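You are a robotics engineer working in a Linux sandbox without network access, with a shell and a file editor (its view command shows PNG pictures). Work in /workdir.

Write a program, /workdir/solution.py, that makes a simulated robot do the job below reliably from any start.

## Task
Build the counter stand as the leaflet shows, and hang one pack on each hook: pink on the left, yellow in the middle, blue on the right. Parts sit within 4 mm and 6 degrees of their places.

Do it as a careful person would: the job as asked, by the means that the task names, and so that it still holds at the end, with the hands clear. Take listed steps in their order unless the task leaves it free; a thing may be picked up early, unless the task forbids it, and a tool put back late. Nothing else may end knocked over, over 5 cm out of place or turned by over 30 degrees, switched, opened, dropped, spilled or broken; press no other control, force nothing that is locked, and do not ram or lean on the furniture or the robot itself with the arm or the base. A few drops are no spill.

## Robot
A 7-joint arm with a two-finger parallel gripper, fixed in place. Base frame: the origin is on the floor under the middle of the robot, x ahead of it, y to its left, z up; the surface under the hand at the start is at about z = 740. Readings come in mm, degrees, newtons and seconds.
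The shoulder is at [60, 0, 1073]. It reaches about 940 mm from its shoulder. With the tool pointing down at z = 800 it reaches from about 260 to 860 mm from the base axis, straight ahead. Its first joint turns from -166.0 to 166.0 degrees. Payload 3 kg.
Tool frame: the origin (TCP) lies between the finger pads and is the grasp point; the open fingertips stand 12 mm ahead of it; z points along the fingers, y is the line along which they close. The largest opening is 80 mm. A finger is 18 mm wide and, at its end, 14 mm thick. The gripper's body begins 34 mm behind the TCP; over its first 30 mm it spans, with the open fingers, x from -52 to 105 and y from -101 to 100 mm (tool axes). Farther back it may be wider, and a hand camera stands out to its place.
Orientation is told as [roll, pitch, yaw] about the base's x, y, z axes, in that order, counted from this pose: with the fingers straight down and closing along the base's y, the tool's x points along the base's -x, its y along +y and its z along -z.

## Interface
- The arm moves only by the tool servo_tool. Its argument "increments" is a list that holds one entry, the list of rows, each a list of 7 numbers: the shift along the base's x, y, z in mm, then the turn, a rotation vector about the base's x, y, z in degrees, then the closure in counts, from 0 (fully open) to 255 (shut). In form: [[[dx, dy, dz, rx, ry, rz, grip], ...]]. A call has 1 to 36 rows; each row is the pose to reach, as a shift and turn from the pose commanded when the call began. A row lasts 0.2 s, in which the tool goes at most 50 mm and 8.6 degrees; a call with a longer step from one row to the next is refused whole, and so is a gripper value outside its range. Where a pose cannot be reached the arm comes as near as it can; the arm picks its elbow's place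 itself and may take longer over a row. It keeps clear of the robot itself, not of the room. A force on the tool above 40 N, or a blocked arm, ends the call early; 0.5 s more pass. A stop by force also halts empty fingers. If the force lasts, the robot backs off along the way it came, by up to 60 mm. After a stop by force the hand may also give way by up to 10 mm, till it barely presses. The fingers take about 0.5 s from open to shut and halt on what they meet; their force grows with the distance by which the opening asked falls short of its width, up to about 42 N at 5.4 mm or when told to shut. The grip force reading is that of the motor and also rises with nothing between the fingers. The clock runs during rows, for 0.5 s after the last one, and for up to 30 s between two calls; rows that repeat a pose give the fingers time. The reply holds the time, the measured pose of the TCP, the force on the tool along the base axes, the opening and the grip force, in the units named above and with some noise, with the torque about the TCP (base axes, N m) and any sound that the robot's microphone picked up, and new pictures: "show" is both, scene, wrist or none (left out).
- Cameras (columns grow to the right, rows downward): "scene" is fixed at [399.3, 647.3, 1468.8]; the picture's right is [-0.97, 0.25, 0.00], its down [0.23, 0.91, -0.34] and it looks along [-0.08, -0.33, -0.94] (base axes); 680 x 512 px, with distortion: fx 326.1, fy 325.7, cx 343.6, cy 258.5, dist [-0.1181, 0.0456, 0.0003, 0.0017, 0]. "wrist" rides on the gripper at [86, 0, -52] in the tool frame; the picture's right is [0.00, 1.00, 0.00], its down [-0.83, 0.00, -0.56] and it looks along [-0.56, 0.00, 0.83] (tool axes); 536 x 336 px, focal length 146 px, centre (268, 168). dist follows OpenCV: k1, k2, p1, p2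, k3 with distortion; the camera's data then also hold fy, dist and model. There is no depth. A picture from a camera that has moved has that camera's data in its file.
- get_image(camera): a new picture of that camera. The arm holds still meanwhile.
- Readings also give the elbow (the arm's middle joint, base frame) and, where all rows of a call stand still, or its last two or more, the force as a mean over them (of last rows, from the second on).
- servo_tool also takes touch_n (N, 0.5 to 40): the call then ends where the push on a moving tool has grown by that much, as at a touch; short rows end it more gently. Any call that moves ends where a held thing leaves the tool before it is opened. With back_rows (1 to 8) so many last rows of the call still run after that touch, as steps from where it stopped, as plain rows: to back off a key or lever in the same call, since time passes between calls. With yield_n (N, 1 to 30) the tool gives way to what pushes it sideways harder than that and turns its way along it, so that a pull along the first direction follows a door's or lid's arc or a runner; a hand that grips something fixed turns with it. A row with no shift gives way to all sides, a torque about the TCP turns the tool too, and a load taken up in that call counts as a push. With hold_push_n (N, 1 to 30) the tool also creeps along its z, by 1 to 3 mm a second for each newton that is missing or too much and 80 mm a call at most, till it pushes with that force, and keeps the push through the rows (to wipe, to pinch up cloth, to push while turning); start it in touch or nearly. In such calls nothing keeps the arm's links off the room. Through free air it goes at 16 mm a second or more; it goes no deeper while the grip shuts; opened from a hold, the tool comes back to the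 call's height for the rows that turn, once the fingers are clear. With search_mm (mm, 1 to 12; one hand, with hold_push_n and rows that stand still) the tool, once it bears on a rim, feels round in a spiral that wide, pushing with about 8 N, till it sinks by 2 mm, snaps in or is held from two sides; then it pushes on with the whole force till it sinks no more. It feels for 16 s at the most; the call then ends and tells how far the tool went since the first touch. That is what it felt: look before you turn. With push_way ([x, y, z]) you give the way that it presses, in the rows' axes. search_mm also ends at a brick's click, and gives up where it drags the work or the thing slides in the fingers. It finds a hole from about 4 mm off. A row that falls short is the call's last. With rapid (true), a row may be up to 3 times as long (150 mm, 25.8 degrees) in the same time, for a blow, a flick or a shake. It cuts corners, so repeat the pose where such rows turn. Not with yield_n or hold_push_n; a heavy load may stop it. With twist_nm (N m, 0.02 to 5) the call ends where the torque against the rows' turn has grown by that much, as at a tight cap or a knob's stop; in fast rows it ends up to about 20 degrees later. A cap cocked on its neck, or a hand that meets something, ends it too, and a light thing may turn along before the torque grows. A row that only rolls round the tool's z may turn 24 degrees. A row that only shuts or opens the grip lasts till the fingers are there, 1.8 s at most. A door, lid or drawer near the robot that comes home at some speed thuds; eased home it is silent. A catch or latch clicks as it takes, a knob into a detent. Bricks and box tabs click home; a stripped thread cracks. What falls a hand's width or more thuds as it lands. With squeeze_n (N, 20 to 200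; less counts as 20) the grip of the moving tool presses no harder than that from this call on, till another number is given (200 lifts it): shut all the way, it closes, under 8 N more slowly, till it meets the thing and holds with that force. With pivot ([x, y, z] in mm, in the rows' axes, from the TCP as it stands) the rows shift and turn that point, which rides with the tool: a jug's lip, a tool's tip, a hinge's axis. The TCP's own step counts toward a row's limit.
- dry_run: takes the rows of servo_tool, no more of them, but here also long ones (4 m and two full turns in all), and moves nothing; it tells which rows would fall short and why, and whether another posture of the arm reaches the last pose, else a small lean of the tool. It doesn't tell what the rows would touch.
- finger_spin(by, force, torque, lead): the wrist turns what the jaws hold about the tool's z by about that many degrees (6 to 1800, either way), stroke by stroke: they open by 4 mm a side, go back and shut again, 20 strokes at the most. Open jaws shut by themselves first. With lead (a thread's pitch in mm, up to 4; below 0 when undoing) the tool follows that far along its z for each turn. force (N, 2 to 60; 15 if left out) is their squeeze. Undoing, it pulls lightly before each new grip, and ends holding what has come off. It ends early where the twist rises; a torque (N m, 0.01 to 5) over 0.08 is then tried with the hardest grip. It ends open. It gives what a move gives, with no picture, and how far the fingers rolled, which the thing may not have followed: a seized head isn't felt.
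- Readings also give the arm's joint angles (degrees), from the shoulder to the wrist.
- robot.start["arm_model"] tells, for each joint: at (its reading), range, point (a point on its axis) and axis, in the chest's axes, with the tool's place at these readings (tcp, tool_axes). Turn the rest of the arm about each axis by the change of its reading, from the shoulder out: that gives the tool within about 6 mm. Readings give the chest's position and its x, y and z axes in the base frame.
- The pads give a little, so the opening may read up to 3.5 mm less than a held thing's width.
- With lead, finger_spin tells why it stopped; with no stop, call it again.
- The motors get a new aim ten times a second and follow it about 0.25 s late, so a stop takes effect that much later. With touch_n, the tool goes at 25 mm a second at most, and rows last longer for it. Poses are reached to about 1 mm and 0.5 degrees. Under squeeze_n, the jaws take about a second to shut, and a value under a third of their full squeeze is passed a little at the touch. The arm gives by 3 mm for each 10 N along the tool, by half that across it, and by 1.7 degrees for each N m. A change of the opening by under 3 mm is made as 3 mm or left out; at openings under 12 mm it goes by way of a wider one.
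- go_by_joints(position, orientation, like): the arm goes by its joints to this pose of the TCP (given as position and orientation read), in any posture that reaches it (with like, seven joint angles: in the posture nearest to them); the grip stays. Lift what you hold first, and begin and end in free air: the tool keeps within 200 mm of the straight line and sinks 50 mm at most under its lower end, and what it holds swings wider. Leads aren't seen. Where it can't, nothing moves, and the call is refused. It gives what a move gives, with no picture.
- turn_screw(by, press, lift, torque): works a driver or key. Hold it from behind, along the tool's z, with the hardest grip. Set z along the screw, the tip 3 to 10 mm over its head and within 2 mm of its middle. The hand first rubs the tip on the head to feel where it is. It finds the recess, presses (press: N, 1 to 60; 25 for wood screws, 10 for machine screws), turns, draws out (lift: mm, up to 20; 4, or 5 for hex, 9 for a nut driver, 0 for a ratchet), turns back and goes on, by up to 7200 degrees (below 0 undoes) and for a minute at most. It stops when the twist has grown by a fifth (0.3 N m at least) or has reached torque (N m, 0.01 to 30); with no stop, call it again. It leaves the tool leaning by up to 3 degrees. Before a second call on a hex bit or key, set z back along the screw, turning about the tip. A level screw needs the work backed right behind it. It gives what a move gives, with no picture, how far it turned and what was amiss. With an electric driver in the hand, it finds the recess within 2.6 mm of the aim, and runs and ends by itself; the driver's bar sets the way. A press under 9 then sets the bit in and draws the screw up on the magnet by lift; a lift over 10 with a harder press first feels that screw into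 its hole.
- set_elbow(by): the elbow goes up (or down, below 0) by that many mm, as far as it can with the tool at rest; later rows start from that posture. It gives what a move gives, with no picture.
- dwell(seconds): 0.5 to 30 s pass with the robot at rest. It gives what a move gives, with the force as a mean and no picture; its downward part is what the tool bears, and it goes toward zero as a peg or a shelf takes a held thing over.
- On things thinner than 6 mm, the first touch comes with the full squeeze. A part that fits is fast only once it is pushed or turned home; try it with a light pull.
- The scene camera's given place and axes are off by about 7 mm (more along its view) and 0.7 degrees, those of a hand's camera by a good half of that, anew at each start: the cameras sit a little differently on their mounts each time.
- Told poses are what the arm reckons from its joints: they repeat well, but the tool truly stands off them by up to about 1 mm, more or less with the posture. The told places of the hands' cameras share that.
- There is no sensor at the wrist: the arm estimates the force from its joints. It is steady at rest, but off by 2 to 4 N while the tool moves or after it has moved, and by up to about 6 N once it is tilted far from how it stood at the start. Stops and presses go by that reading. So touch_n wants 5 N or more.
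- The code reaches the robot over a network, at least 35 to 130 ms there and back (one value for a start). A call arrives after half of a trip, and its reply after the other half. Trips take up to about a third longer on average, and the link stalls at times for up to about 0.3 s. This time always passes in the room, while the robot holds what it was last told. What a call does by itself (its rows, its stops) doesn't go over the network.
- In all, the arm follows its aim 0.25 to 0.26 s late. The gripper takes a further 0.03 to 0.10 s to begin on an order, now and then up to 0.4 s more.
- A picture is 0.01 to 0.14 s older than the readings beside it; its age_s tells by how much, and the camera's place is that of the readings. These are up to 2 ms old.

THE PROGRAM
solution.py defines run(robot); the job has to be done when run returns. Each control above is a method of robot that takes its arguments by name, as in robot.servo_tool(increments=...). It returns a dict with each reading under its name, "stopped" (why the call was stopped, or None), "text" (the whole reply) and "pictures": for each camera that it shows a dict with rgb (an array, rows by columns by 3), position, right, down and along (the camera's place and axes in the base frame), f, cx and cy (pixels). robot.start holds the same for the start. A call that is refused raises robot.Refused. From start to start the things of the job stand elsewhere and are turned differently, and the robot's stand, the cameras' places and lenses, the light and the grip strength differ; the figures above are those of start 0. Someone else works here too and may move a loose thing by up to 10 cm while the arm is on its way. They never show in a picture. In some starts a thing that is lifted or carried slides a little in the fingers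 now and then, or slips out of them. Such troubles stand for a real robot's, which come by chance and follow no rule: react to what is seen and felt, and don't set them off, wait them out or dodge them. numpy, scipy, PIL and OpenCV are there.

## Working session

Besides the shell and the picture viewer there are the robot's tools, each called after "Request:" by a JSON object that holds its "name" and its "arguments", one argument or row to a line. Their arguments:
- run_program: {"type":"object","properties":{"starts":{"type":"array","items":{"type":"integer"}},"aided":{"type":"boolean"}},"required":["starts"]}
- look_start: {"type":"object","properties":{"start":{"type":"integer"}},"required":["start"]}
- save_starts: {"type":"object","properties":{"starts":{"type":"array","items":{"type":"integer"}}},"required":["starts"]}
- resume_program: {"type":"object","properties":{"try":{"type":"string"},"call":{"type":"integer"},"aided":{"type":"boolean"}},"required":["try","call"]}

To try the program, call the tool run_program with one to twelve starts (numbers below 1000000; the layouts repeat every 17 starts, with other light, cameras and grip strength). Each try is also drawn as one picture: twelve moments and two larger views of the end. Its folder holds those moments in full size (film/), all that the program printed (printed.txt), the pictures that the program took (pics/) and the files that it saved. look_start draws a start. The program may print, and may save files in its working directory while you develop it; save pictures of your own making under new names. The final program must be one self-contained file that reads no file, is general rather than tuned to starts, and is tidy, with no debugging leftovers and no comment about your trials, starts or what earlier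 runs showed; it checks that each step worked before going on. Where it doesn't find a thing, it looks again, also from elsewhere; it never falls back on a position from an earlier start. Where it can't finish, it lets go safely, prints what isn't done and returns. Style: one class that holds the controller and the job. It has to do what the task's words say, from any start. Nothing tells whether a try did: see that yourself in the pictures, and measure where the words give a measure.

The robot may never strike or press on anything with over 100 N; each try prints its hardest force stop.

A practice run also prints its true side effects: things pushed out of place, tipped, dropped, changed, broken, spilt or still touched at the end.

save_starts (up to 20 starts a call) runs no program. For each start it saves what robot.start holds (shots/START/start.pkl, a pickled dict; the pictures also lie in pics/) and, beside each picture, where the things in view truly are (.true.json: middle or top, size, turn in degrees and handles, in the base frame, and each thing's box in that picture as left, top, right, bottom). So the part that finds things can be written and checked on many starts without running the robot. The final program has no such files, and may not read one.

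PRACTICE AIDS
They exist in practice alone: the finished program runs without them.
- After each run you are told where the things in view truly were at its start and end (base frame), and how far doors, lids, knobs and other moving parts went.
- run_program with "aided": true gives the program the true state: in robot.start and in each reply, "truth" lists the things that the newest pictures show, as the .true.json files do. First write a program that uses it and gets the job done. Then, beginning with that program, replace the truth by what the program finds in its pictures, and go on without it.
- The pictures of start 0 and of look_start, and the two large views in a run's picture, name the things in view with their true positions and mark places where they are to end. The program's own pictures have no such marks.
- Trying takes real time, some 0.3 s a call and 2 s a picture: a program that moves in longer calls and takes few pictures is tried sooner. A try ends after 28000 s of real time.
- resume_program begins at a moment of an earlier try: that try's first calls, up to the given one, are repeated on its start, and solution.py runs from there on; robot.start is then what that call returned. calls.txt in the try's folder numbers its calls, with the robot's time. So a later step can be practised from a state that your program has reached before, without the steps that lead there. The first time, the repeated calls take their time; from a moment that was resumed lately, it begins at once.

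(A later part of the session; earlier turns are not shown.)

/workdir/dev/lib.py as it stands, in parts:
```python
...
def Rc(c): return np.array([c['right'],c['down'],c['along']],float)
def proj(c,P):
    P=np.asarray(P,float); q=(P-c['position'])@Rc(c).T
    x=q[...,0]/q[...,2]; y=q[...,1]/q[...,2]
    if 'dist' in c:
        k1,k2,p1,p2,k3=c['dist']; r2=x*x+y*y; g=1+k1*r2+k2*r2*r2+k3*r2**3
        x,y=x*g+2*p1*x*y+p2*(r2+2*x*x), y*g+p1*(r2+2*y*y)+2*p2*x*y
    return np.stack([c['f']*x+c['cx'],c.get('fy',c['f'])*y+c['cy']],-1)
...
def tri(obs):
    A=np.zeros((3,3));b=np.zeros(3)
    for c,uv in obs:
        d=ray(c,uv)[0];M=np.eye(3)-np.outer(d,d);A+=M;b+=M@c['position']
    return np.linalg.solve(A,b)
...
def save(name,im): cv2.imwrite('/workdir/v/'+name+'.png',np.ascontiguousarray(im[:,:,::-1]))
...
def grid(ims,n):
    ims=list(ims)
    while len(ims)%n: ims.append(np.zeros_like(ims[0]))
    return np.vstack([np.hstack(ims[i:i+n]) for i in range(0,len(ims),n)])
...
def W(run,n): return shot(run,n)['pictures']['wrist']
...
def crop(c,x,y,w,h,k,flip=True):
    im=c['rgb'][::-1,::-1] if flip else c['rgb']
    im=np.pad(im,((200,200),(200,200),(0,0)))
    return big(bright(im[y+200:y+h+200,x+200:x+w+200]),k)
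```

View /workdir/v/a.png

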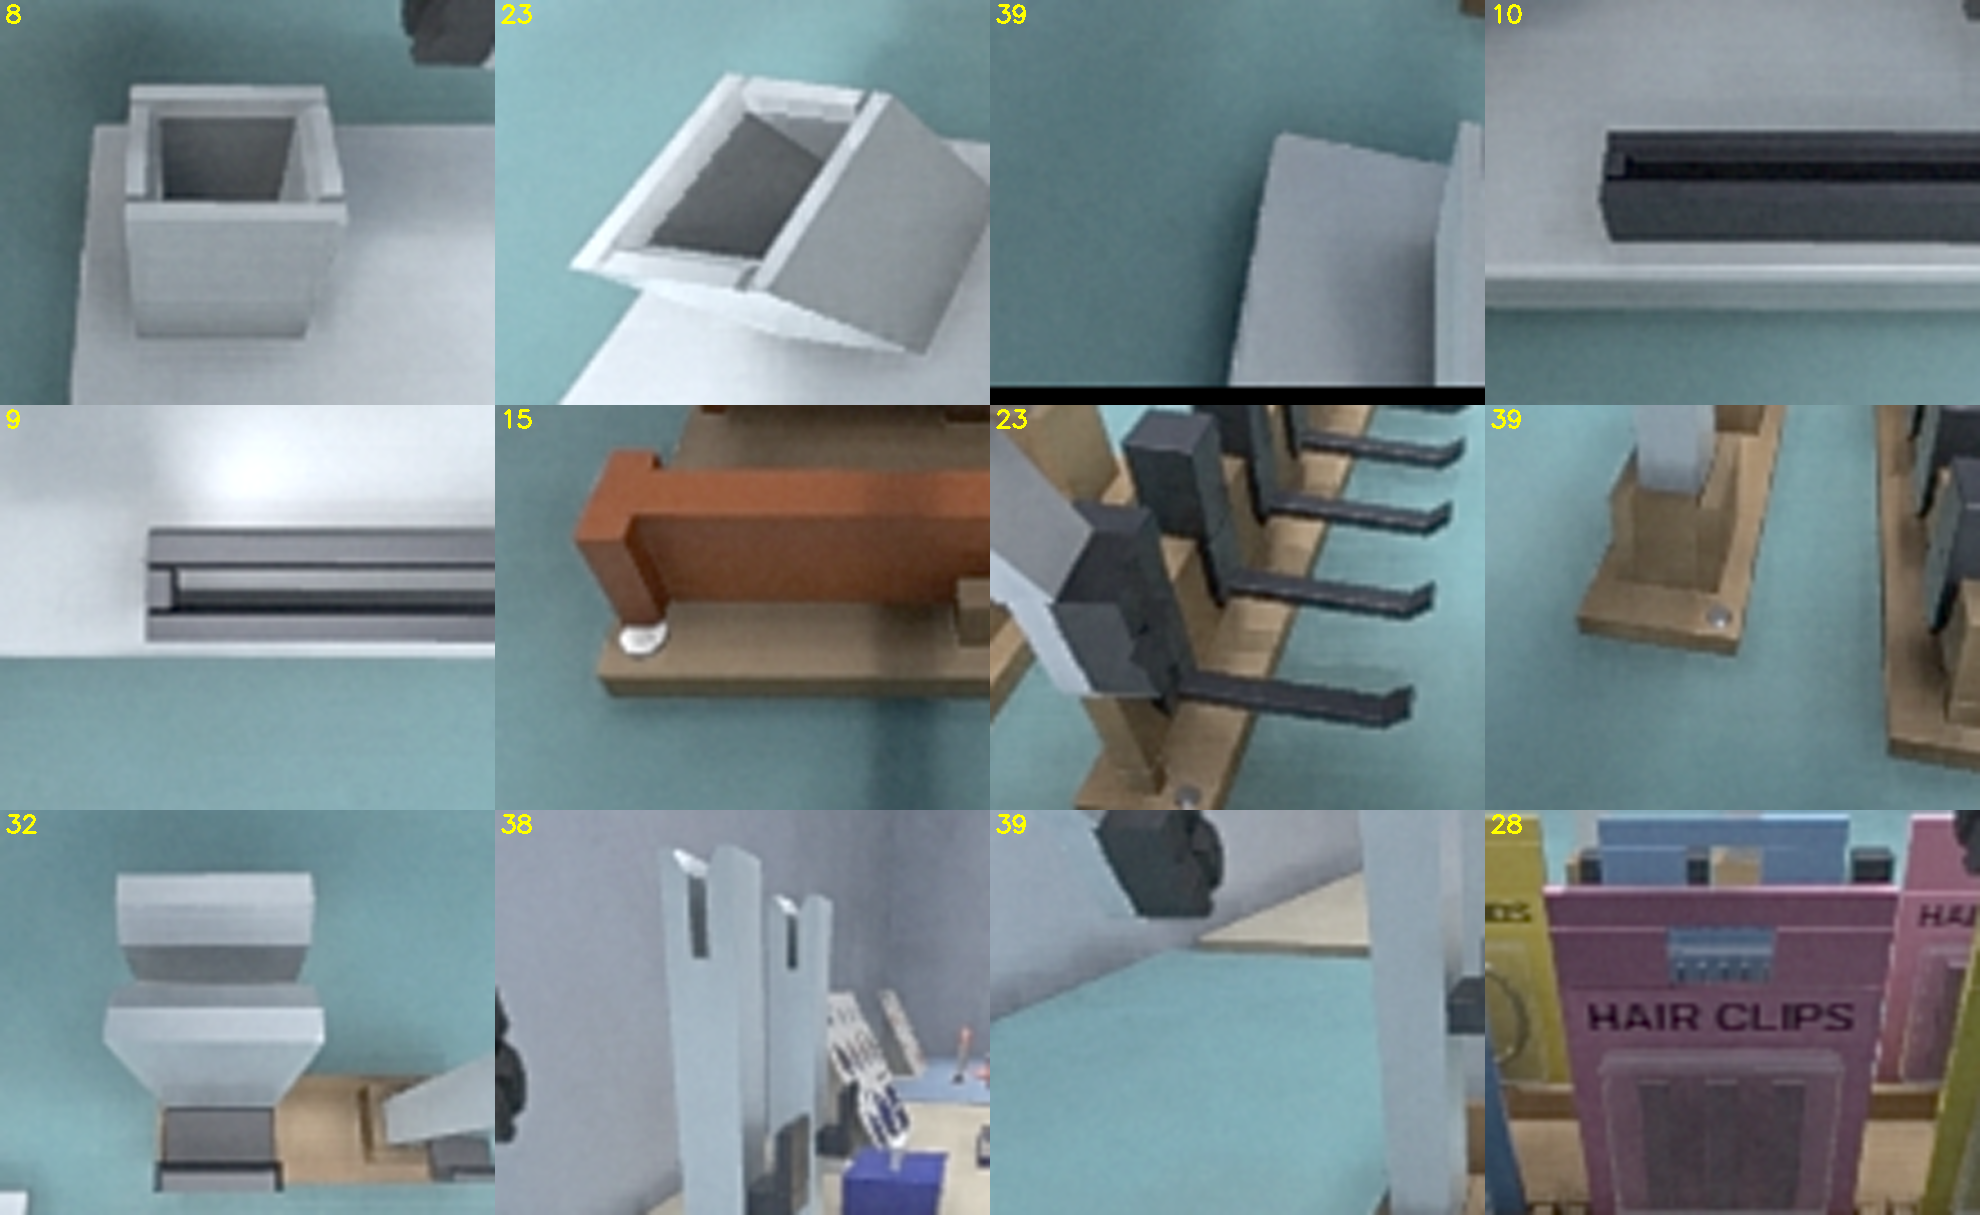

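```bash
cd /workdir/dev; cat > fitlib.py <<'EOF'
from lib import *
from scipy.spatial.transform import Rotation as Rot
from scipy.ndimage import map_coordinates
np.set_printoptions(precision=2,suppress=True,linewidth=160)
def prism(profile,axis,lo,hi):
    """profile in the two other axes (ascending order)"""
    pr=np.array(profile,float); n=len(pr); o=[a for a in range(3) if a!=axis]
    V=np.zeros((2*n,3)); V[:n,o]=pr; V[n:,o]=pr; V[:n,axis]=lo; V[n:,axis]=hi
    return V
def box(x0,x1,y0,y1,z0,z1): return prism([(x0,y0),(x1,y0),(x1,y1),(x0,y1)],2,z0,z1)
def planes(V):
    n=len(V)//2; c=V.mean(0); F=[(0,1,2),(n,n+1,n+2)]+[(i,(i+1)%n,n+i) for i in range(n)]
    out=[]
    for a,b,d in F:
        m=np.cross(V[b]-V[a],V[d]-V[a]); m/=np.linalg.norm(m)+1e-12
        if m@(c-V[a])>0: m=-m
        out.append([*m,m@V[a]])
    return np.array(out)
def inside(PL,P):
    r=np.zeros(P.shape[:-1],bool)
    for p in PL: r|=((P@p[:,:3].T-p[:,3])<0).all(-1)
    return r
def hidden(PL,P,C):
    r=np.zeros(len(P),bool); D=C-P; L=np.linalg.norm(D,axis=1); D=D/L[:,None]
    for p in PL:
        a=P@p[:,:3].T-p[:,3]+0.05; b=D@p[:,:3].T
        b=np.where(np.abs(b)<1e-9,1e-9,b); t=-a/b
        t0=np.where(b<0,t,-1e9).max(1); t1=np.where(b>0,t,1e9).min(1)
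        r|=(t1>np.maximum(t0,0))&(t0<L)
    return r
def samples(S,step):
    I=[];off=0
    for V in S:
        n=len(V)//2
        E=[(i,(i+1)%n) for i in range(n)]+[(n+i,n+(i+1)%n) for i in range(n)]+[(i,n+i) for i in range(n)]
        for a,b in E:
            L=np.linalg.norm(V[a]-V[b])
            if L<2.5: continue
            k=max(1,int(min(L/step,8+L/step/3)))
            for t in (np.arange(k)+.5)/k: I.append((off+a,off+b,t))
        off+=2*n
    I=np.array(I); a=I[:,0].astype(int); b=I[:,1].astype(int); t=I[:,2:]
    V=np.vstack(S); P=V[a]*(1-t)+V[b]*t; T=V[b]-V[a]; T/=np.linalg.norm(T,axis=1,keepdims=True)
    u=np.cross(T,[.31,.57,.76]); u/=np.linalg.norm(u,axis=1,keepdims=True); v=np.cross(T,u)
    an=np.arange(24)*np.pi/12+.05
    ring=P[:,None]+.15*(np.cos(an)[None,:,None]*u[:,None]+np.sin(an)[None,:,None]*v[:,None])
    k=inside([planes(s) for s in S],ring).sum(1)
    ok=(k!=12)&(k<23)
    return a[ok],b[ok],t[ok]
def hand_mask(opening=80):
    m=np.zeros((336,536),np.uint8); m[283:]=1
    s=(80-opening)/2*1.55
    for sg in (1,-1):
        pts=np.array([(45-s,205),(85-s,205),(155-s*1.2,283),(70-s*1.2,290),(45-s,250)],float); pts[:,0]=268+sg*pts[:,0]
        cv2.fillPoly(m,[pts.astype(np.int32)],1)
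    return m
def corrected(c,d):
    R=Rc(c); U,_,Vt=np.linalg.svd(R); R=U@Vt
    R2=Rot.from_rotvec(np.radians(d[3:6])).as_matrix().T@R
    o=dict(c); o['position']=c['position']+d[:3]@R; o['right'],o['down'],o['along']=R2
    o['cx']=c['cx']-.5+(d[6] if len(d)>6 else 0); o['cy']=c['cy']-.5+(d[7] if len(d)>6 else 0)
    if len(d)>8: o['f']=c['f']+d[8]
    return o
def find_edges(img,uv,n,rng,minc=4.):
    s=np.arange(-rng-1.5,rng+1.51,.5); t=np.stack([-n[:,1],n[:,0]],1)
    pr=0
    for k in (-1,0,1):
        q=(uv[:,None]+s[None,:,None]*n[:,None]+k*t[:,None]).astype(np.float32)
        pr=pr+cv2.remap(img,q[...,0],q[...,1],cv2.INTER_CUBIC,borderMode=cv2.BORDER_REPLICATE)/3
    g=np.linalg.norm(pr[:,2:]-pr[:,:-2],axis=2); s=s[1:-1]
    pk=(g[:,1:-1]>=g[:,:-2])&(g[:,1:-1]>g[:,2:])
    sc=np.where(pk,np.sqrt(g[:,1:-1])*np.exp(-.5*(s[1:-1]/(rng*.7))**2)*(g[:,1:-1]>minc),0)
    j=sc.argmax(1)+1; i=np.arange(len(j)); a,b,c=g[i,j-1],g[i,j],g[i,j+1]
    off=s[j]+.5*np.clip(.5*(a-c)/(a-2*b+c-1e-9),-1,1)
    return off,np.where(sc.max(1)>0,b,0)
def visible(S,smp,c,mask,occ=(),sep=0):
    a,b,t=smp; V=np.vstack(S); P=V[a]*(1-t)+V[b]*t; T=V[b]-V[a]; T/=np.linalg.norm(T,axis=1,keepdims=True)
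    dep=(P-c['position'])@c['along']; uv=proj(c,P); H,Wd=mask.shape
    ok=(dep>15)&(uv[:,0]>4)&(uv[:,0]<Wd-5)&(uv[:,1]>4)&(uv[:,1]<H-5)
    i=np.where(ok)[0]; i=i[mask[uv[i,1].astype(int),uv[i,0].astype(int)]==0]
    i=i[~hidden([planes(s) for s in list(S)+list(occ)],P[i],c['position'])]
    d=proj(c,P[i]+T[i]*.5)-uv[i]; L=np.linalg.norm(d,axis=1); k=L>.08
    i=i[k]; d=d[k]/L[k,None]
    return i,uv[i],np.stack([-d[:,1],d[:,0]],1)
def fit(model,p0,free,pics,d,free_d=(),rngs=(4,3,2,1.5,1.5),step=2.5,occ=(),per=0,verbose=True,mask=None,prior=3.):
    """model(p dict)->solids. returns p,d"""
    p=dict(p0); d=np.array(d,float); mask=hand_mask() if mask is None else mask
    imgs=[c['rgb'].astype(np.float32) for c in pics]; e=np.zeros((len(pics),3))
    def cam(k,d,e):
        c=corrected(pics[k],d); c['position']=c['position']+e[k]; return c
    for rng in rngs:
        S=model(p); smp=samples(S,step); obs=[]
        for k in range(len(pics)):
            i,uv,n=visible(S,smp,cam(k,d,e),mask,occ)
            if len(i)==0: obs.append((i,uv,n,np.zeros(0))); continue
            off,g=find_edges(imgs[k],uv,n,rng); ok=g>0
            obs.append((i[ok],(uv+off[:,None]*n)[ok],n[ok],np.minimum(g[ok]/25,1)))
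        def unpack(x):
            q=dict(p); q.update(zip(free,x[:len(free)])); dd=d.copy(); dd[list(free_d)]=x[len(free):len(free)+len(free_d)]
            return q,dd,(x[len(free)+len(free_d):].reshape(-1,3) if per else e)
        def res(x):
            q,dd,ee=unpack(x); V=np.vstack(model(q)); a,b,t=smp; P=V[a]*(1-t)+V[b]*t
            return np.concatenate([((proj(cam(k,dd,ee),P[i])-uv)*n).sum(1) for k,(i,uv,n,w) in enumerate(obs)])
        x=np.r_[[p[f] for f in free],d[list(free_d)],e.ravel() if per else []]; w0=np.concatenate([o[3] for o in obs])
        x0=np.r_[[p0[f] for f in free],d[list(free_d)],np.zeros(e.size) if per else []]
        pw=np.r_[np.full(len(free),1/prior**2),np.full(len(free_d),.01),np.full(e.size if per else 0,10/max(per,1e-9)**2)]
        r=res(x); J=np.stack([(res(x+np.eye(len(x))[j]*.02)-r)/.02 for j in range(len(x))],1); dx=np.zeros(len(x))
        for it in range(8):
            rr=r+J@dx; w=w0/(1+(rr/(rng*.25))**2)
            A=J.T@(J*w[:,None])+np.diag(pw); dx=-np.linalg.solve(A,J.T@(w*r)+pw*(x-x0))
        x=x+dx; p,d,e=unpack(x)
    if verbose:
        sd=np.sqrt(np.diag(np.linalg.inv(A)))
        print('n',len(r),'med res',np.median(np.abs(rr)).round(3)); print(' '.join(f'{f}={p[f]:.2f}({sd[j]:.2f})' for j,f in enumerate(free))); print('d',d)
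        if per: print('per-view',e.T)
    return p,d,e
def overlay(S,c,k=4,roi=None,occ=(),step=1.):
    i,uv,n=visible(S,samples_dense(S,step),c,np.zeros(c['rgb'].shape[:2],np.uint8),occ)
    if roi is None:
        lo=uv.min(0)-8; hi=uv.max(0)+8; roi=(int(lo[0]),int(lo[1]),int(hi[0]-lo[0]),int(hi[1]-lo[1]))
    x,y,w,h=roi; im=crop(c,x,y,w,h,k,False).copy()
    for u in (uv-[x,y]+.5)*k-.5: cv2.circle(im,(int(u[0]*16),int(u[1]*16)),14,(255,0,0),-1,cv2.LINE_AA,4)
    return im[::-1,::-1]
def samples_dense(S,step): return samples(S,step)
def around(S,c,P,w,h,k,occ=(),step=1.):
    u=proj(c,np.array(P,float)); return overlay(S,c,k,(int(u[0]-w/2),int(u[1]-h/2),w,h),occ,step)
def place(S,x,y,z,yaw=0,rx=0,ry=0):
    R=Rot.from_euler('xyz',[rx,ry,yaw],degrees=True).as_matrix(); return [s@R.T+[x,y,z] for s in S]
EOF
cat > m_base.py <<'EOF'
from fitlib import *
def base(p):
    S=[box(p['x0'],p['x1'],-p['W'],p['W'],p['zb'],p['zt'])]
    for s in (1,-1):
        y=s*p['sy']; a,b,t=p['a'],p['b'],p['st']; ai,bi,ch,cw=p['ai'],p['bi'],p['ch'],p['cw']
        for q in (1,-1):
            S.append(prism([(q*a,p['zt']),(q*a,t),(q*(ai+cw),t),(q*ai,t-ch),(q*ai,p['zt'])],1,y-b,y+b))
            S.append(prism([(y+q*b,p['zt']),(y+q*b,t),(y+q*(bi+cw),t),(y+q*bi,t-ch),(y+q*bi,p['zt'])],0,-ai,ai))
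    cx,co,ci,ct=p['cx'],p['co'],p['ci'],p['ct']
    for q in (1,-1):
        S.append(prism([(cx+q*co,p['zt']),(cx+q*co,ct),(cx+q*(ci+p['ccw']),ct),(cx+q*ci,ct-p['cch']),(cx+q*ci,p['zt'])],1,-p['cl'],p['cl']))
        S.append(box(cx-ci,cx+ci,*sorted((q*p['cl'],q*p['cli'])),p['zt'],p['cet']))
    return place(S,p['X'],p['Y'],0,p['yaw'])
if __name__=='__main__':
    f=lambda u,v:(535-u,335-v)
    a,b,c,d=W(5,5),W(5,6),W(5,7),W(5,10)
    print(tri([(a,f(161,262)),(b,f(688-536,236)),(c,f(1295-1072,275)),(d,f(716-536,515-336))]))
    print(tri([(a,f(386,263)),(b,f(933-536,237))]))
    print(tri([(a,f(353,175)),(b,f(927-536,128))]))
    print(tri([(a,f(191,175)),(b,f(693-536,127)),(c,f(1299-1072,96))]))
    e=W(5,8); g=W(5,9)
    z=lambda x,y,u,v,i:f(x+(u-495*(i%4))/4.5-.5,y+(v-405*(i//4))/4.5-.5)
    print('sock',tri([(e,z(230,110,131,86,0)),(c,f(1298-1072,108))]),tri([(e,z(230,110,327,88,0)),(c,f(1344-1072,108))]),tri([(e,z(230,110,346,220,0)),(c,f(1343-1072,141))]))
    print('chan',tri([(d,z(215,120,1607,131,3)),(g,z(230,195,148,530,4))]),tri([(d,z(215,120,1602,200,3)),(g,z(230,195,146,640,4))]))
EOF
python3 m_base.py
```

```text
[483.65  13.54 749.04]
[ 483.26 -305.87  755.33]
[ 625.49 -306.13  756.86]
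[631.15  15.05 746.01]
sock [599.23   4.8  788.05] [599.4  -21.72 787.63] [580.95 -21.87 782.84]
chan [499.5  -23.53 760.18] [487.58 -23.73 760.54]
```

```bash
cd /workdir/dev; cat > t1.py <<'EOF'
from m_base import *
p=dict(X=590,Y=-146,yaw=0,x0=-107,x1=40,W=160,zb=740,zt=750,sy=140,a=12,b=14,st=786,ai=8.5,bi=10.5,ch=4,cw=2,cx=-96,co=6,ci=2,ct=762,ccw=2,cch=3,cl=123,cli=120,cet=760)
ids=[5,6,7,8,9,10,11,12,13,18,20,21,22,23,24]
pics=[W(5,n) for n in ids]
def plate(p): return base(p)[:1]
p,d,e=fit(plate,p,['Y','yaw','x0','x1','W','zt'],pics,np.zeros(6),range(6),rngs=(10,8,6,4,3,2),occ=base(p)[1:],prior=10)
p['zb']=p['zt']-10
ims=[overlay(base(p),corrected(c,d),1.2,(0,0,536,336)) for c in pics[:9]]
save('a',grid(ims,3))
pickle.dump((p,d),open('b1.pkl','wb'))
EOF
time python3 t1.py
```

```text
n 1555 med res 0.131
Y=-150.06(0.13) yaw=0.00(0.04) x0=-108.92(0.09) x1=40.23(0.13) W=164.63(0.11) zt=751.60(0.21)
d [-2.16  0.84 -4.51  0.55  0.14 -0.24]
real	0m1.362s
user	0m1.438s
sys	0m0.127s
```

View /workdir/v/a.png

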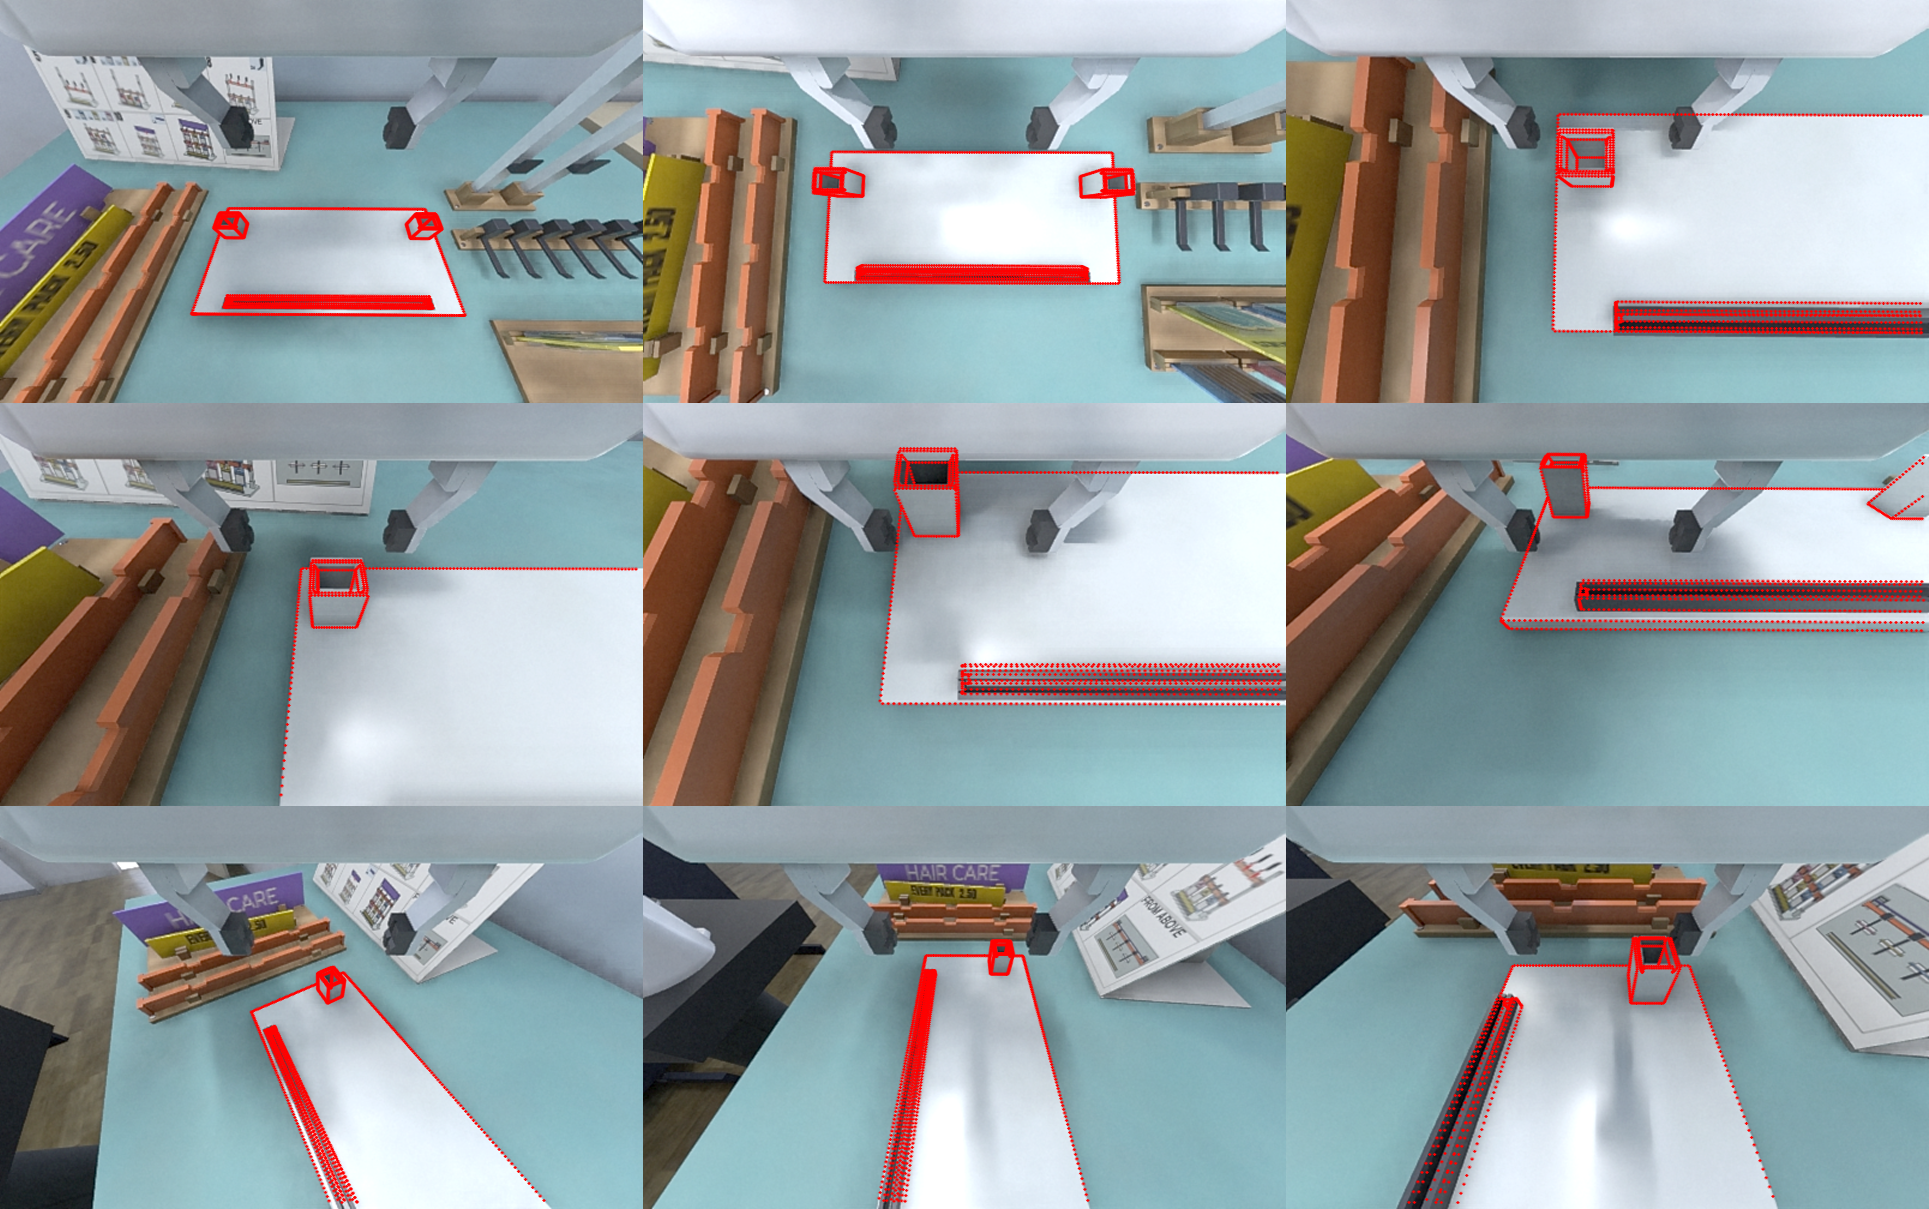

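```bash
cd /workdir/dev; cat > t1.py <<'EOF'
from m_base import *
p,d=pickle.load(open('b1.pkl','rb'))
ids=[5,6,7,8,9,10,11,12,13,18,20,21,22,23,24,25,26,37,39,31,32]
pics=[W(5,n) for n in ids]
p.update(zt=752,zb=740,cl=125,cli=122,cx=-98,ct=764,cet=762,st=787)
fr=['X','Y','yaw','x0','x1','W','zt','zb','sy','a','b','st','cx','co','ct','cl']
p,d,e=fit(base,p,fr,pics,d,range(6),rngs=(3,3,2,2,1.5,1.5))
p,d,e=fit(base,p,list(p),pics,d,range(6),rngs=(2,2,1.5,1.5,1.5),per=.5)
pickle.dump((p,d),open('b2.pkl','wb'))
q,d2,e=fit(base,p,list(p),pics,np.r_[d,0,0,0],range(9),rngs=(1.5,1.5,1.5))
S=base(p); C=lambda n:corrected(W(5,n),d)
save('a',grid([around(S,C(n),P,100,80,5,step=1.5) for n,P in [(8,(590,-10,770)),(23,(590,-290,775)),(7,(590,-10,780)),(10,(492,-50,760)),(9,(492,-50,760)),(23,(492,-265,760))]],3))
EOF
time python3 t1.py
```

```text
n 9922 med res 0.309
X=590.80(0.05) Y=-150.03(0.05) yaw=-0.01(0.01) x0=-109.87(0.07) x1=39.26(0.08) W=164.47(0.06) zt=752.67(0.11) zb=742.31(0.26) sy=139.90(0.04) a=12.18(0.05) b=14.12(0.05) st=788.33(0.12) cx=-99.10(0.05) co=5.66(0.04) ct=765.63(0.11) cl=124.68(0.12)
d [-2.42  1.02 -5.35  0.52  0.18 -0.21]
n 10150 med res 0.201
X=590.72(0.07) Y=-150.09(0.08) yaw=-0.05(0.02) x0=-109.83(0.08) x1=39.32(0.08) W=164.46(0.08) zb=742.30(0.31) zt=752.75(0.19) sy=139.94(0.06) a=12.26(0.04) b=14.20(0.04) st=787.26(0.19) ai=8.16(0.05) bi=10.11(0.06) ch=2.33(0.11) cw=1.44(0.06) cx=-99.06(0.06) co=5.68(0.04) ci=1.92(0.04) ct=766.15(0.20) ccw=2.45(0.06) cch=3.68(0.16) cl=124.68(0.12) cli=121.80(0.21) cet=764.06(0.39)
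d [-2.44  1.12 -5.43  0.54  0.17 -0.19]
per-view [[ 0.1  -0.09  0.   -0.06  0.1  -0.04 -0.02  0.12 -0.05 -0.02 -0.04  0.07 -0.08 -0.01 -0.08 -0.28  0.42 -0.03  0.03  0.08 -0.12]
 [-0.07  0.17  0.01  0.03 -0.01  0.03  0.03  0.04 -0.05 -0.04  0.02  0.08 -0.03 -0.13 -0.03  0.16 -0.12 -0.06  0.06 -0.05 -0.03]
 [-0.03 -0.11 -0.06 -0.07  0.36 -0.    0.06  0.02 -0.21  0.03 -0.05  0.09 -0.04  0.    0.    0.16 -0.04 -0.01 -0.05 -0.05 -0.01]]
n 10159 med res 0.237
X=590.74(0.04) Y=-150.04(0.05) yaw=-0.03(0.01) x0=-109.84(0.07) x1=39.27(0.08) W=164.45(0.07) zb=742.31(0.26) zt=752.72(0.11) sy=139.91(0.04) a=12.25(0.04) b=14.23(0.04) st=787.23(0.10) ai=8.18(0.05) bi=10.13(0.06) ch=2.36(0.12) cw=1.41(0.07) cx=-99.09(0.04) co=5.65(0.04) ci=1.93(0.04) ct=766.19(0.11) ccw=2.43(0.06) cch=3.70(0.16) cl=124.68(0.11) cli=121.87(0.18) cet=764.04(0.37)
d [-2.35  1.04 -5.45  0.54  0.21 -0.19  0.17 -0.01  0.1 ]
real	0m3.763s
user	0m5.475s
sys	0m0.179s
```

View /workdir/v/a.png

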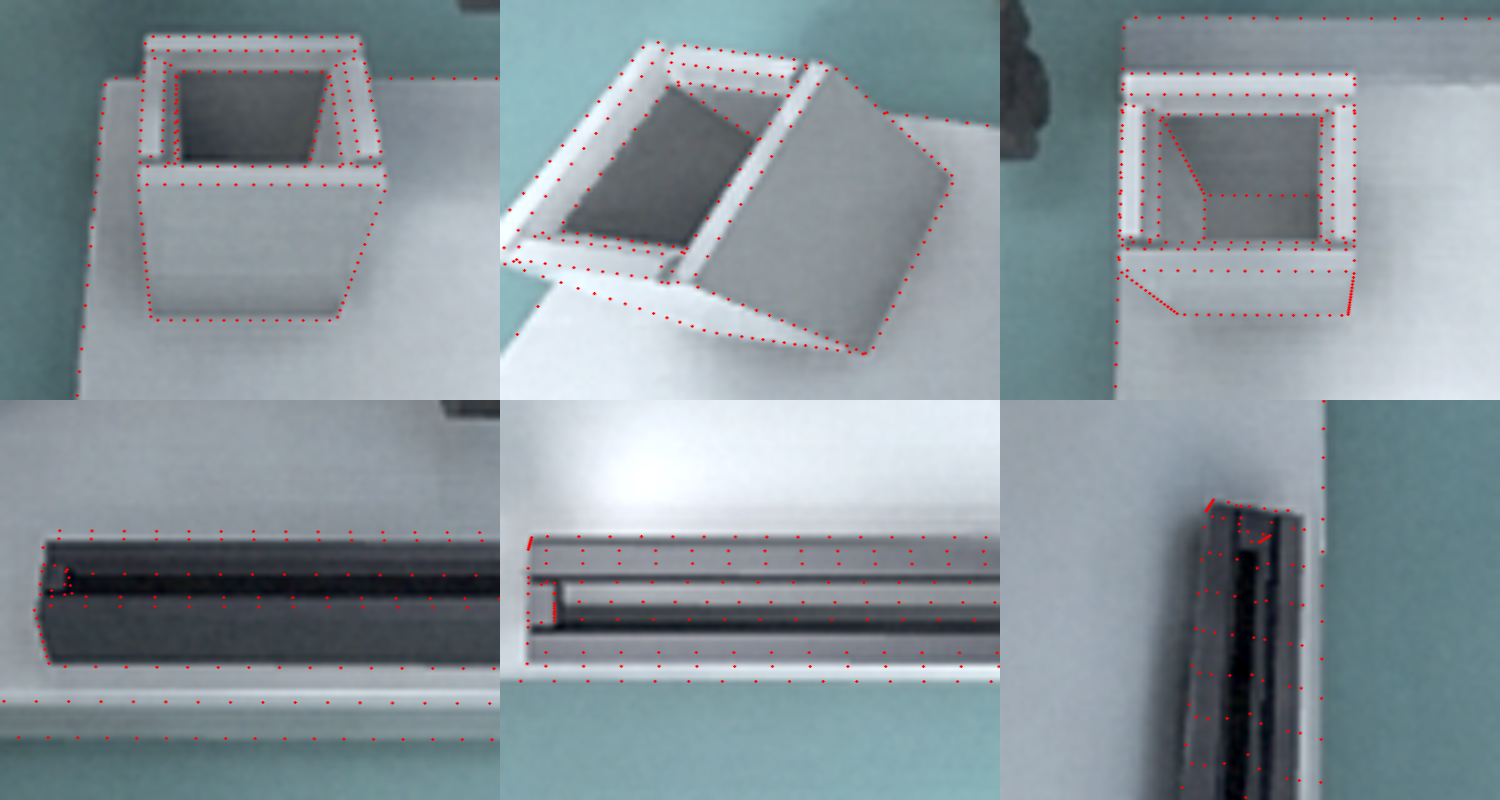

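```bash
cd /workdir/dev; cat > t1.py <<'EOF'
from m_base import *
p,d=pickle.load(open('b2.pkl','rb'))
ids=[7,9,10,13,22,23,6,20]
pics=[W(5,n) for n in ids]
p.update(ct=764.5,ci=2.3,ccw=.8,cch=1.5,cet=763,co=5.5)
p,_,e=fit(base,p,['cx','co','ct','cl','ci','ccw','cch','cli','cet'],pics,d,(),rngs=(1.5,1.5,1.5,1.5),per=.3)
pickle.dump((p,d),open('b3.pkl','wb'))
S=base(p); C=lambda n:corrected(W(5,n),d)
A=[around(S,C(n),P,60,50,8,step=1.5) for n,P in [(10,(492,-40,760)),(9,(492,-40,760)),(23,(492,-265,760))]]
def upr(p):
    a,b=p['a'],p['b']; t=p['t']; sz=p['sz']; si=p['si']
    S=[box(-a,a,-b,b,748,sz)]
    for q in (1,-1): S.append(prism([(q*a,sz),(q*a,t),(q*(si+p['cw']),t),(q*si,t-p['ch']),(q*si,sz)],1,-b,b))
    for z in (p['z1'],p['z2']):
        S.append(box(-a-p['g']-p['w'],-a,-b,b,z-p['f'],z))
        S.append(box(-a-p['g']-p['w'],-a-p['g'],-b,b,z,z+p['h']))
    return S
def two(p): return place(upr(p),p['X'],p['Y'],0,0,p['rx'],p['ry'])+place(upr(p),p['X2'],p['Y2'],0)
u=dict(X=656.5,Y=-400,X2=656.5,Y2=-480,rx=0,ry=0,a=8,b=10,t=1033,sz=1008,si=2.5,cw=2,ch=4,z1=850,z2=960,g=9,w=4,f=4,h=16)
S=two(u)
B=[around(S,C(n),P,120,200,2,step=2) for n,P in [(35,(650,-440,930)),(36,(650,-440,870)),(38,(650,-420,930)),(39,(650,-420,850)),(33,(650,-420,930)),(37,(650,-420,870))]]
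save('a',np.vstack([grid(A,3),grid(B,6)]))
EOF
time python3 t1.py
```

```text
n 3999 med res 0.191
cx=-99.05(0.04) co=5.79(0.04) ct=764.25(0.09) cl=124.71(0.11) ci=1.94(0.05) ccw=1.02(0.06) cch=1.71(0.16) cli=121.82(0.19) cet=764.12(0.40)
d [-2.44  1.12 -5.43  0.54  0.17 -0.19]
per-view [[-0.03  0.09 -0.05 -0.02 -0.08  0.02 -0.11 -0.03]
 [ 0.    0.01  0.02 -0.04 -0.01 -0.11  0.09  0.01]
 [ 0.    0.09 -0.03 -0.12 -0.02 -0.01 -0.03 -0.02]]
real	0m0.987s
user	0m1.445s
sys	0m0.128s
```

View /workdir/v/a.png

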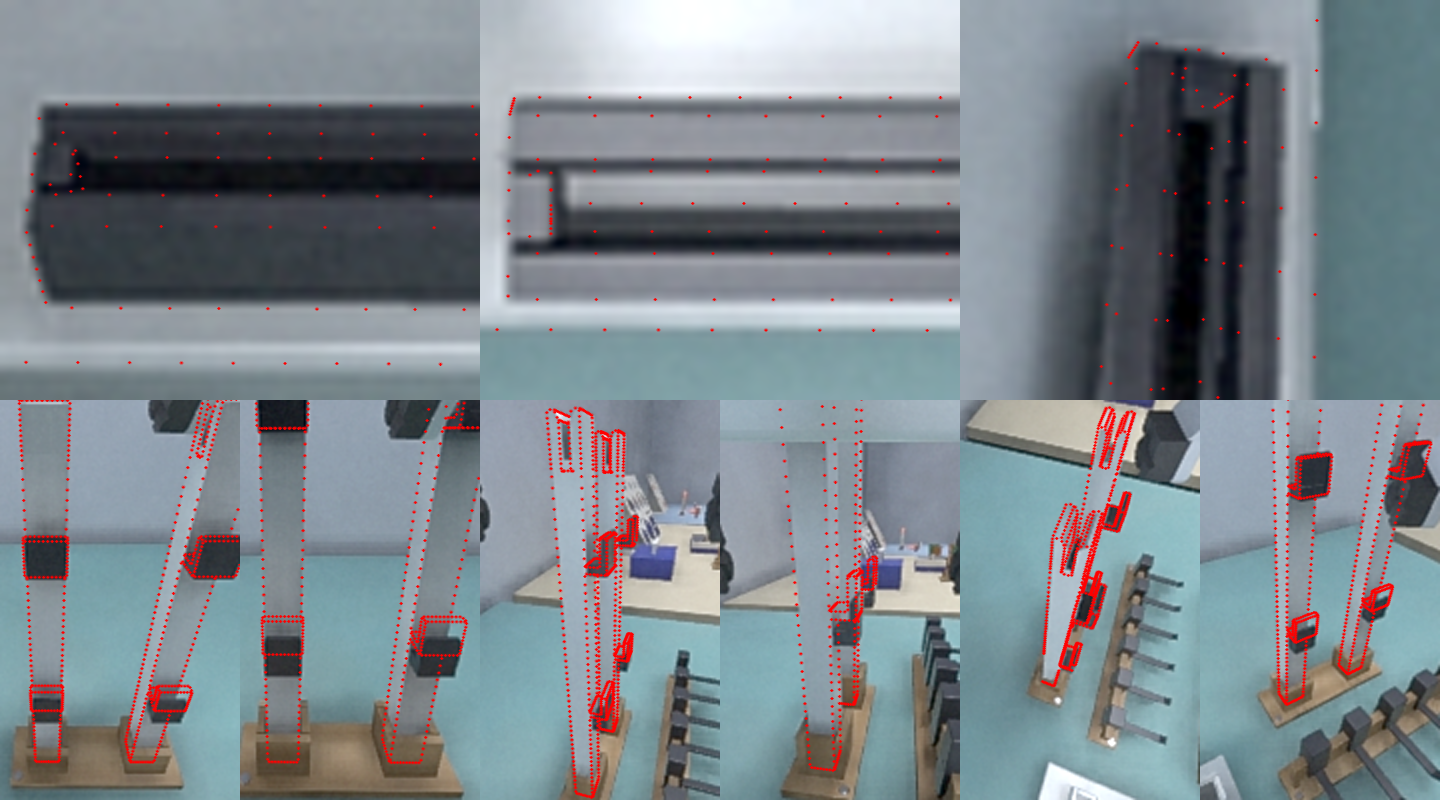

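```bash
cd /workdir/dev; cat > m_parts.py <<'EOF'
from fitlib import *
_,d=pickle.load(open('b3.pkl','rb'))
C=lambda n:corrected(W(5,n),d)
def upr(p):
    a,b=p['a'],p['b']; t=p['t']; sz=p['sz']; si=p['si']
    S=[box(-a,a,-b,b,748,sz)]
    for q in (1,-1): S.append(prism([(q*a,sz),(q*a,t),(q*(si+p['cw']),t),(q*si,t-p['ch']),(q*si,sz)],1,-b,b))
    for z in (p['z1'],p['z2']):
        S.append(box(-a-p['g']-p['w'],-a,-b,b,z-p['f'],z))
        x=-a-p['g']
        S.append(prism([(x-p['w'],z),(x-p['w'],z+p['h']),(x-p['lw'],z+p['h']),(x,z+p['h']-p['lh']),(x,z)],1,-b,b))
    return S
def holder(p):
    return [box(-p['hx'],p['hx'],-p['hy'],p['hy'],748,p['hz'])]
def two(p): return place(upr(p)+holder(p),p['X'],p['Y'],0,0)+place(upr(p)+holder(p),p['X2'],p['Y2'],0)+[box(p['px0'],p['px1'],p['py0'],p['py1'],740,748)]
def bar(p):
    t,L,h=p['t'],p['L'],p['h']; n=p['nw']; s=p['ns']; zn=p['zn']; c=p['nc']
    S=[box(-L+p['e'],L-p['e'],-t,t,0,zn)]
    for a,b,ca,cb in ((-L+p['e'],-s-n,0,c),(-s+n,-n,c,c),(n,s-n,c,c),(s+n,L-p['e'],c,0)):
        S.append(prism([(a,zn),(b,zn),(b-cb,h),(a+ca,h)],1,-t,t))
    for q in (1,-1): S.append(box(*sorted((q*L,q*(L-p['e']))),-p['ew'],p['ew'],0,h))
    return S
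def bars(p): return place(bar(p),p['X'],p['Y'],p['Z'])+place(bar(p),p['X2'],p['Y2'],p['Z'])
def hook(p):
    w=p['w']; g=p['g']; f=p['f']; bk=p['bk']; r=p['r']
    S=[box(-g-f,g+bk,-w,w,0,p['top']),box(-g-f,-g,-w,w,p['zf'],0),box(g,g+bk,-w,w,p['zb'],0)]
    S.append(box(p['xa'],-g-f,-r,r,p['za']-p['ta'],p['za']))
    S.append(prism([(p['xa'],p['za']),(p['xa'],p['za']-p['ta']),(p['xt'],p['zt']-p['tt']),(p['xt']+p['tx'],p['zt'])],1,-r,r))
    return S
def hooks(p):
    S=[]
    for k in range(6): S+=place(hook(p),p['X'],p['Y']-40*k,p['Z'],0,0,p['ry'])
    S.append(box(p['X']-p['rw'],p['X']+p['rw'],p['ry0'],p['ry1'],748,p['rz']))
    S.append(box(p['px0'],p['px1'],p['py0'],p['py1'],740,748))
    return S
EOF
cat > t1.py <<'EOF'
from m_parts import *
u=dict(X=656.5,Y=-400,X2=656.5,Y2=-480,a=8,b=10,t=1033,sz=1010,si=2.5,cw=2,ch=4,z1=837,z2=960,g=9,w=4,f=4,h=16,lw=2,lh=4,hx=13,hy=15,hz=778,px0=636,px1=677,py0=-505,py1=-375)
pics=[W(5,n) for n in (30,31,32,33,34,35,36,37,38,39,24,25,26,22,23)]
u,_,e=fit(two,u,list(u),pics,d,(),rngs=(3,3,2,2,1.5,1.5),step=2)
S=two(u)
B=[around(S,C(n),P,60,60,6,step=1.5) for n,P in [(35,(650,-480,965)),(36,(650,-480,845)),(38,(650,-400,965)),(39,(650,-400,850)),(32,(650,-480,965)),(37,(650,-400,965)),(32,(656,-400,1020)),(38,(656,-400,1020)),(31,(656,-480,1020)),(36,(656,-440,760))]]
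b=dict(X=516,Y=85,X2=516,Y2=135,Z=748,t=4,L=157,h=22,nw=10,ns=80,zn=16,nc=2,e=5,ew=8)
pics=[W(5,n) for n in (6,7,8,9,10,13,14,15,16,17,18,19)]
b,_,e=fit(bars,b,list(b),pics,d,(),rngs=(3,3,2,2,1.5,1.5),step=2)
S=bars(b)
B+=[around(S,C(n),P,60,60,6,step=1.5) for n,P in [(15,(365,85,760)),(15,(436,85,765)),(14,(516,85,765)),(17,(516,85,765)),(19,(365,85,765))]]
save('a',grid(B,5))
pickle.dump((u,b),open('ub.pkl','wb'))
EOF
time python3 t1.py
```

```text
n 8870 med res 0.218
X=655.62(0.04) Y=-400.09(0.04) X2=655.67(0.04) Y2=-480.02(0.05) a=8.10(0.04) b=9.92(0.03) t=1032.16(0.08) sz=1012.35(0.30) si=1.98(0.06) cw=2.98(0.10) ch=4.25(0.18) z1=839.53(0.20) z2=961.50(0.20) g=8.42(0.11) w=3.93(0.12) f=7.06(0.21) h=16.46(0.23) lw=1.62(0.15) lh=2.77(0.49) hx=14.93(0.08) hy=16.57(0.08) hz=776.74(0.18) px0=632.96(0.09) px1=676.50(0.21) py0=-509.50(0.21) py1=-369.95(0.14)
d [-2.44  1.12 -5.43  0.54  0.17 -0.19]
n 6112 med res 0.298
X=515.94(0.05) Y=85.14(0.03) X2=515.99(0.06) Y2=134.99(0.04) Z=748.28(0.07) t=4.08(0.02) L=156.97(0.10) h=20.56(0.06) nw=9.14(0.07) ns=85.02(0.06) zn=16.12(0.10) nc=2.23(0.10) e=6.32(0.12) ew=7.83(0.05)
d [-2.44  1.12 -5.43  0.54  0.17 -0.19]
real	0m2.618s
user	0m3.214s
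sys	0m0.244s
```

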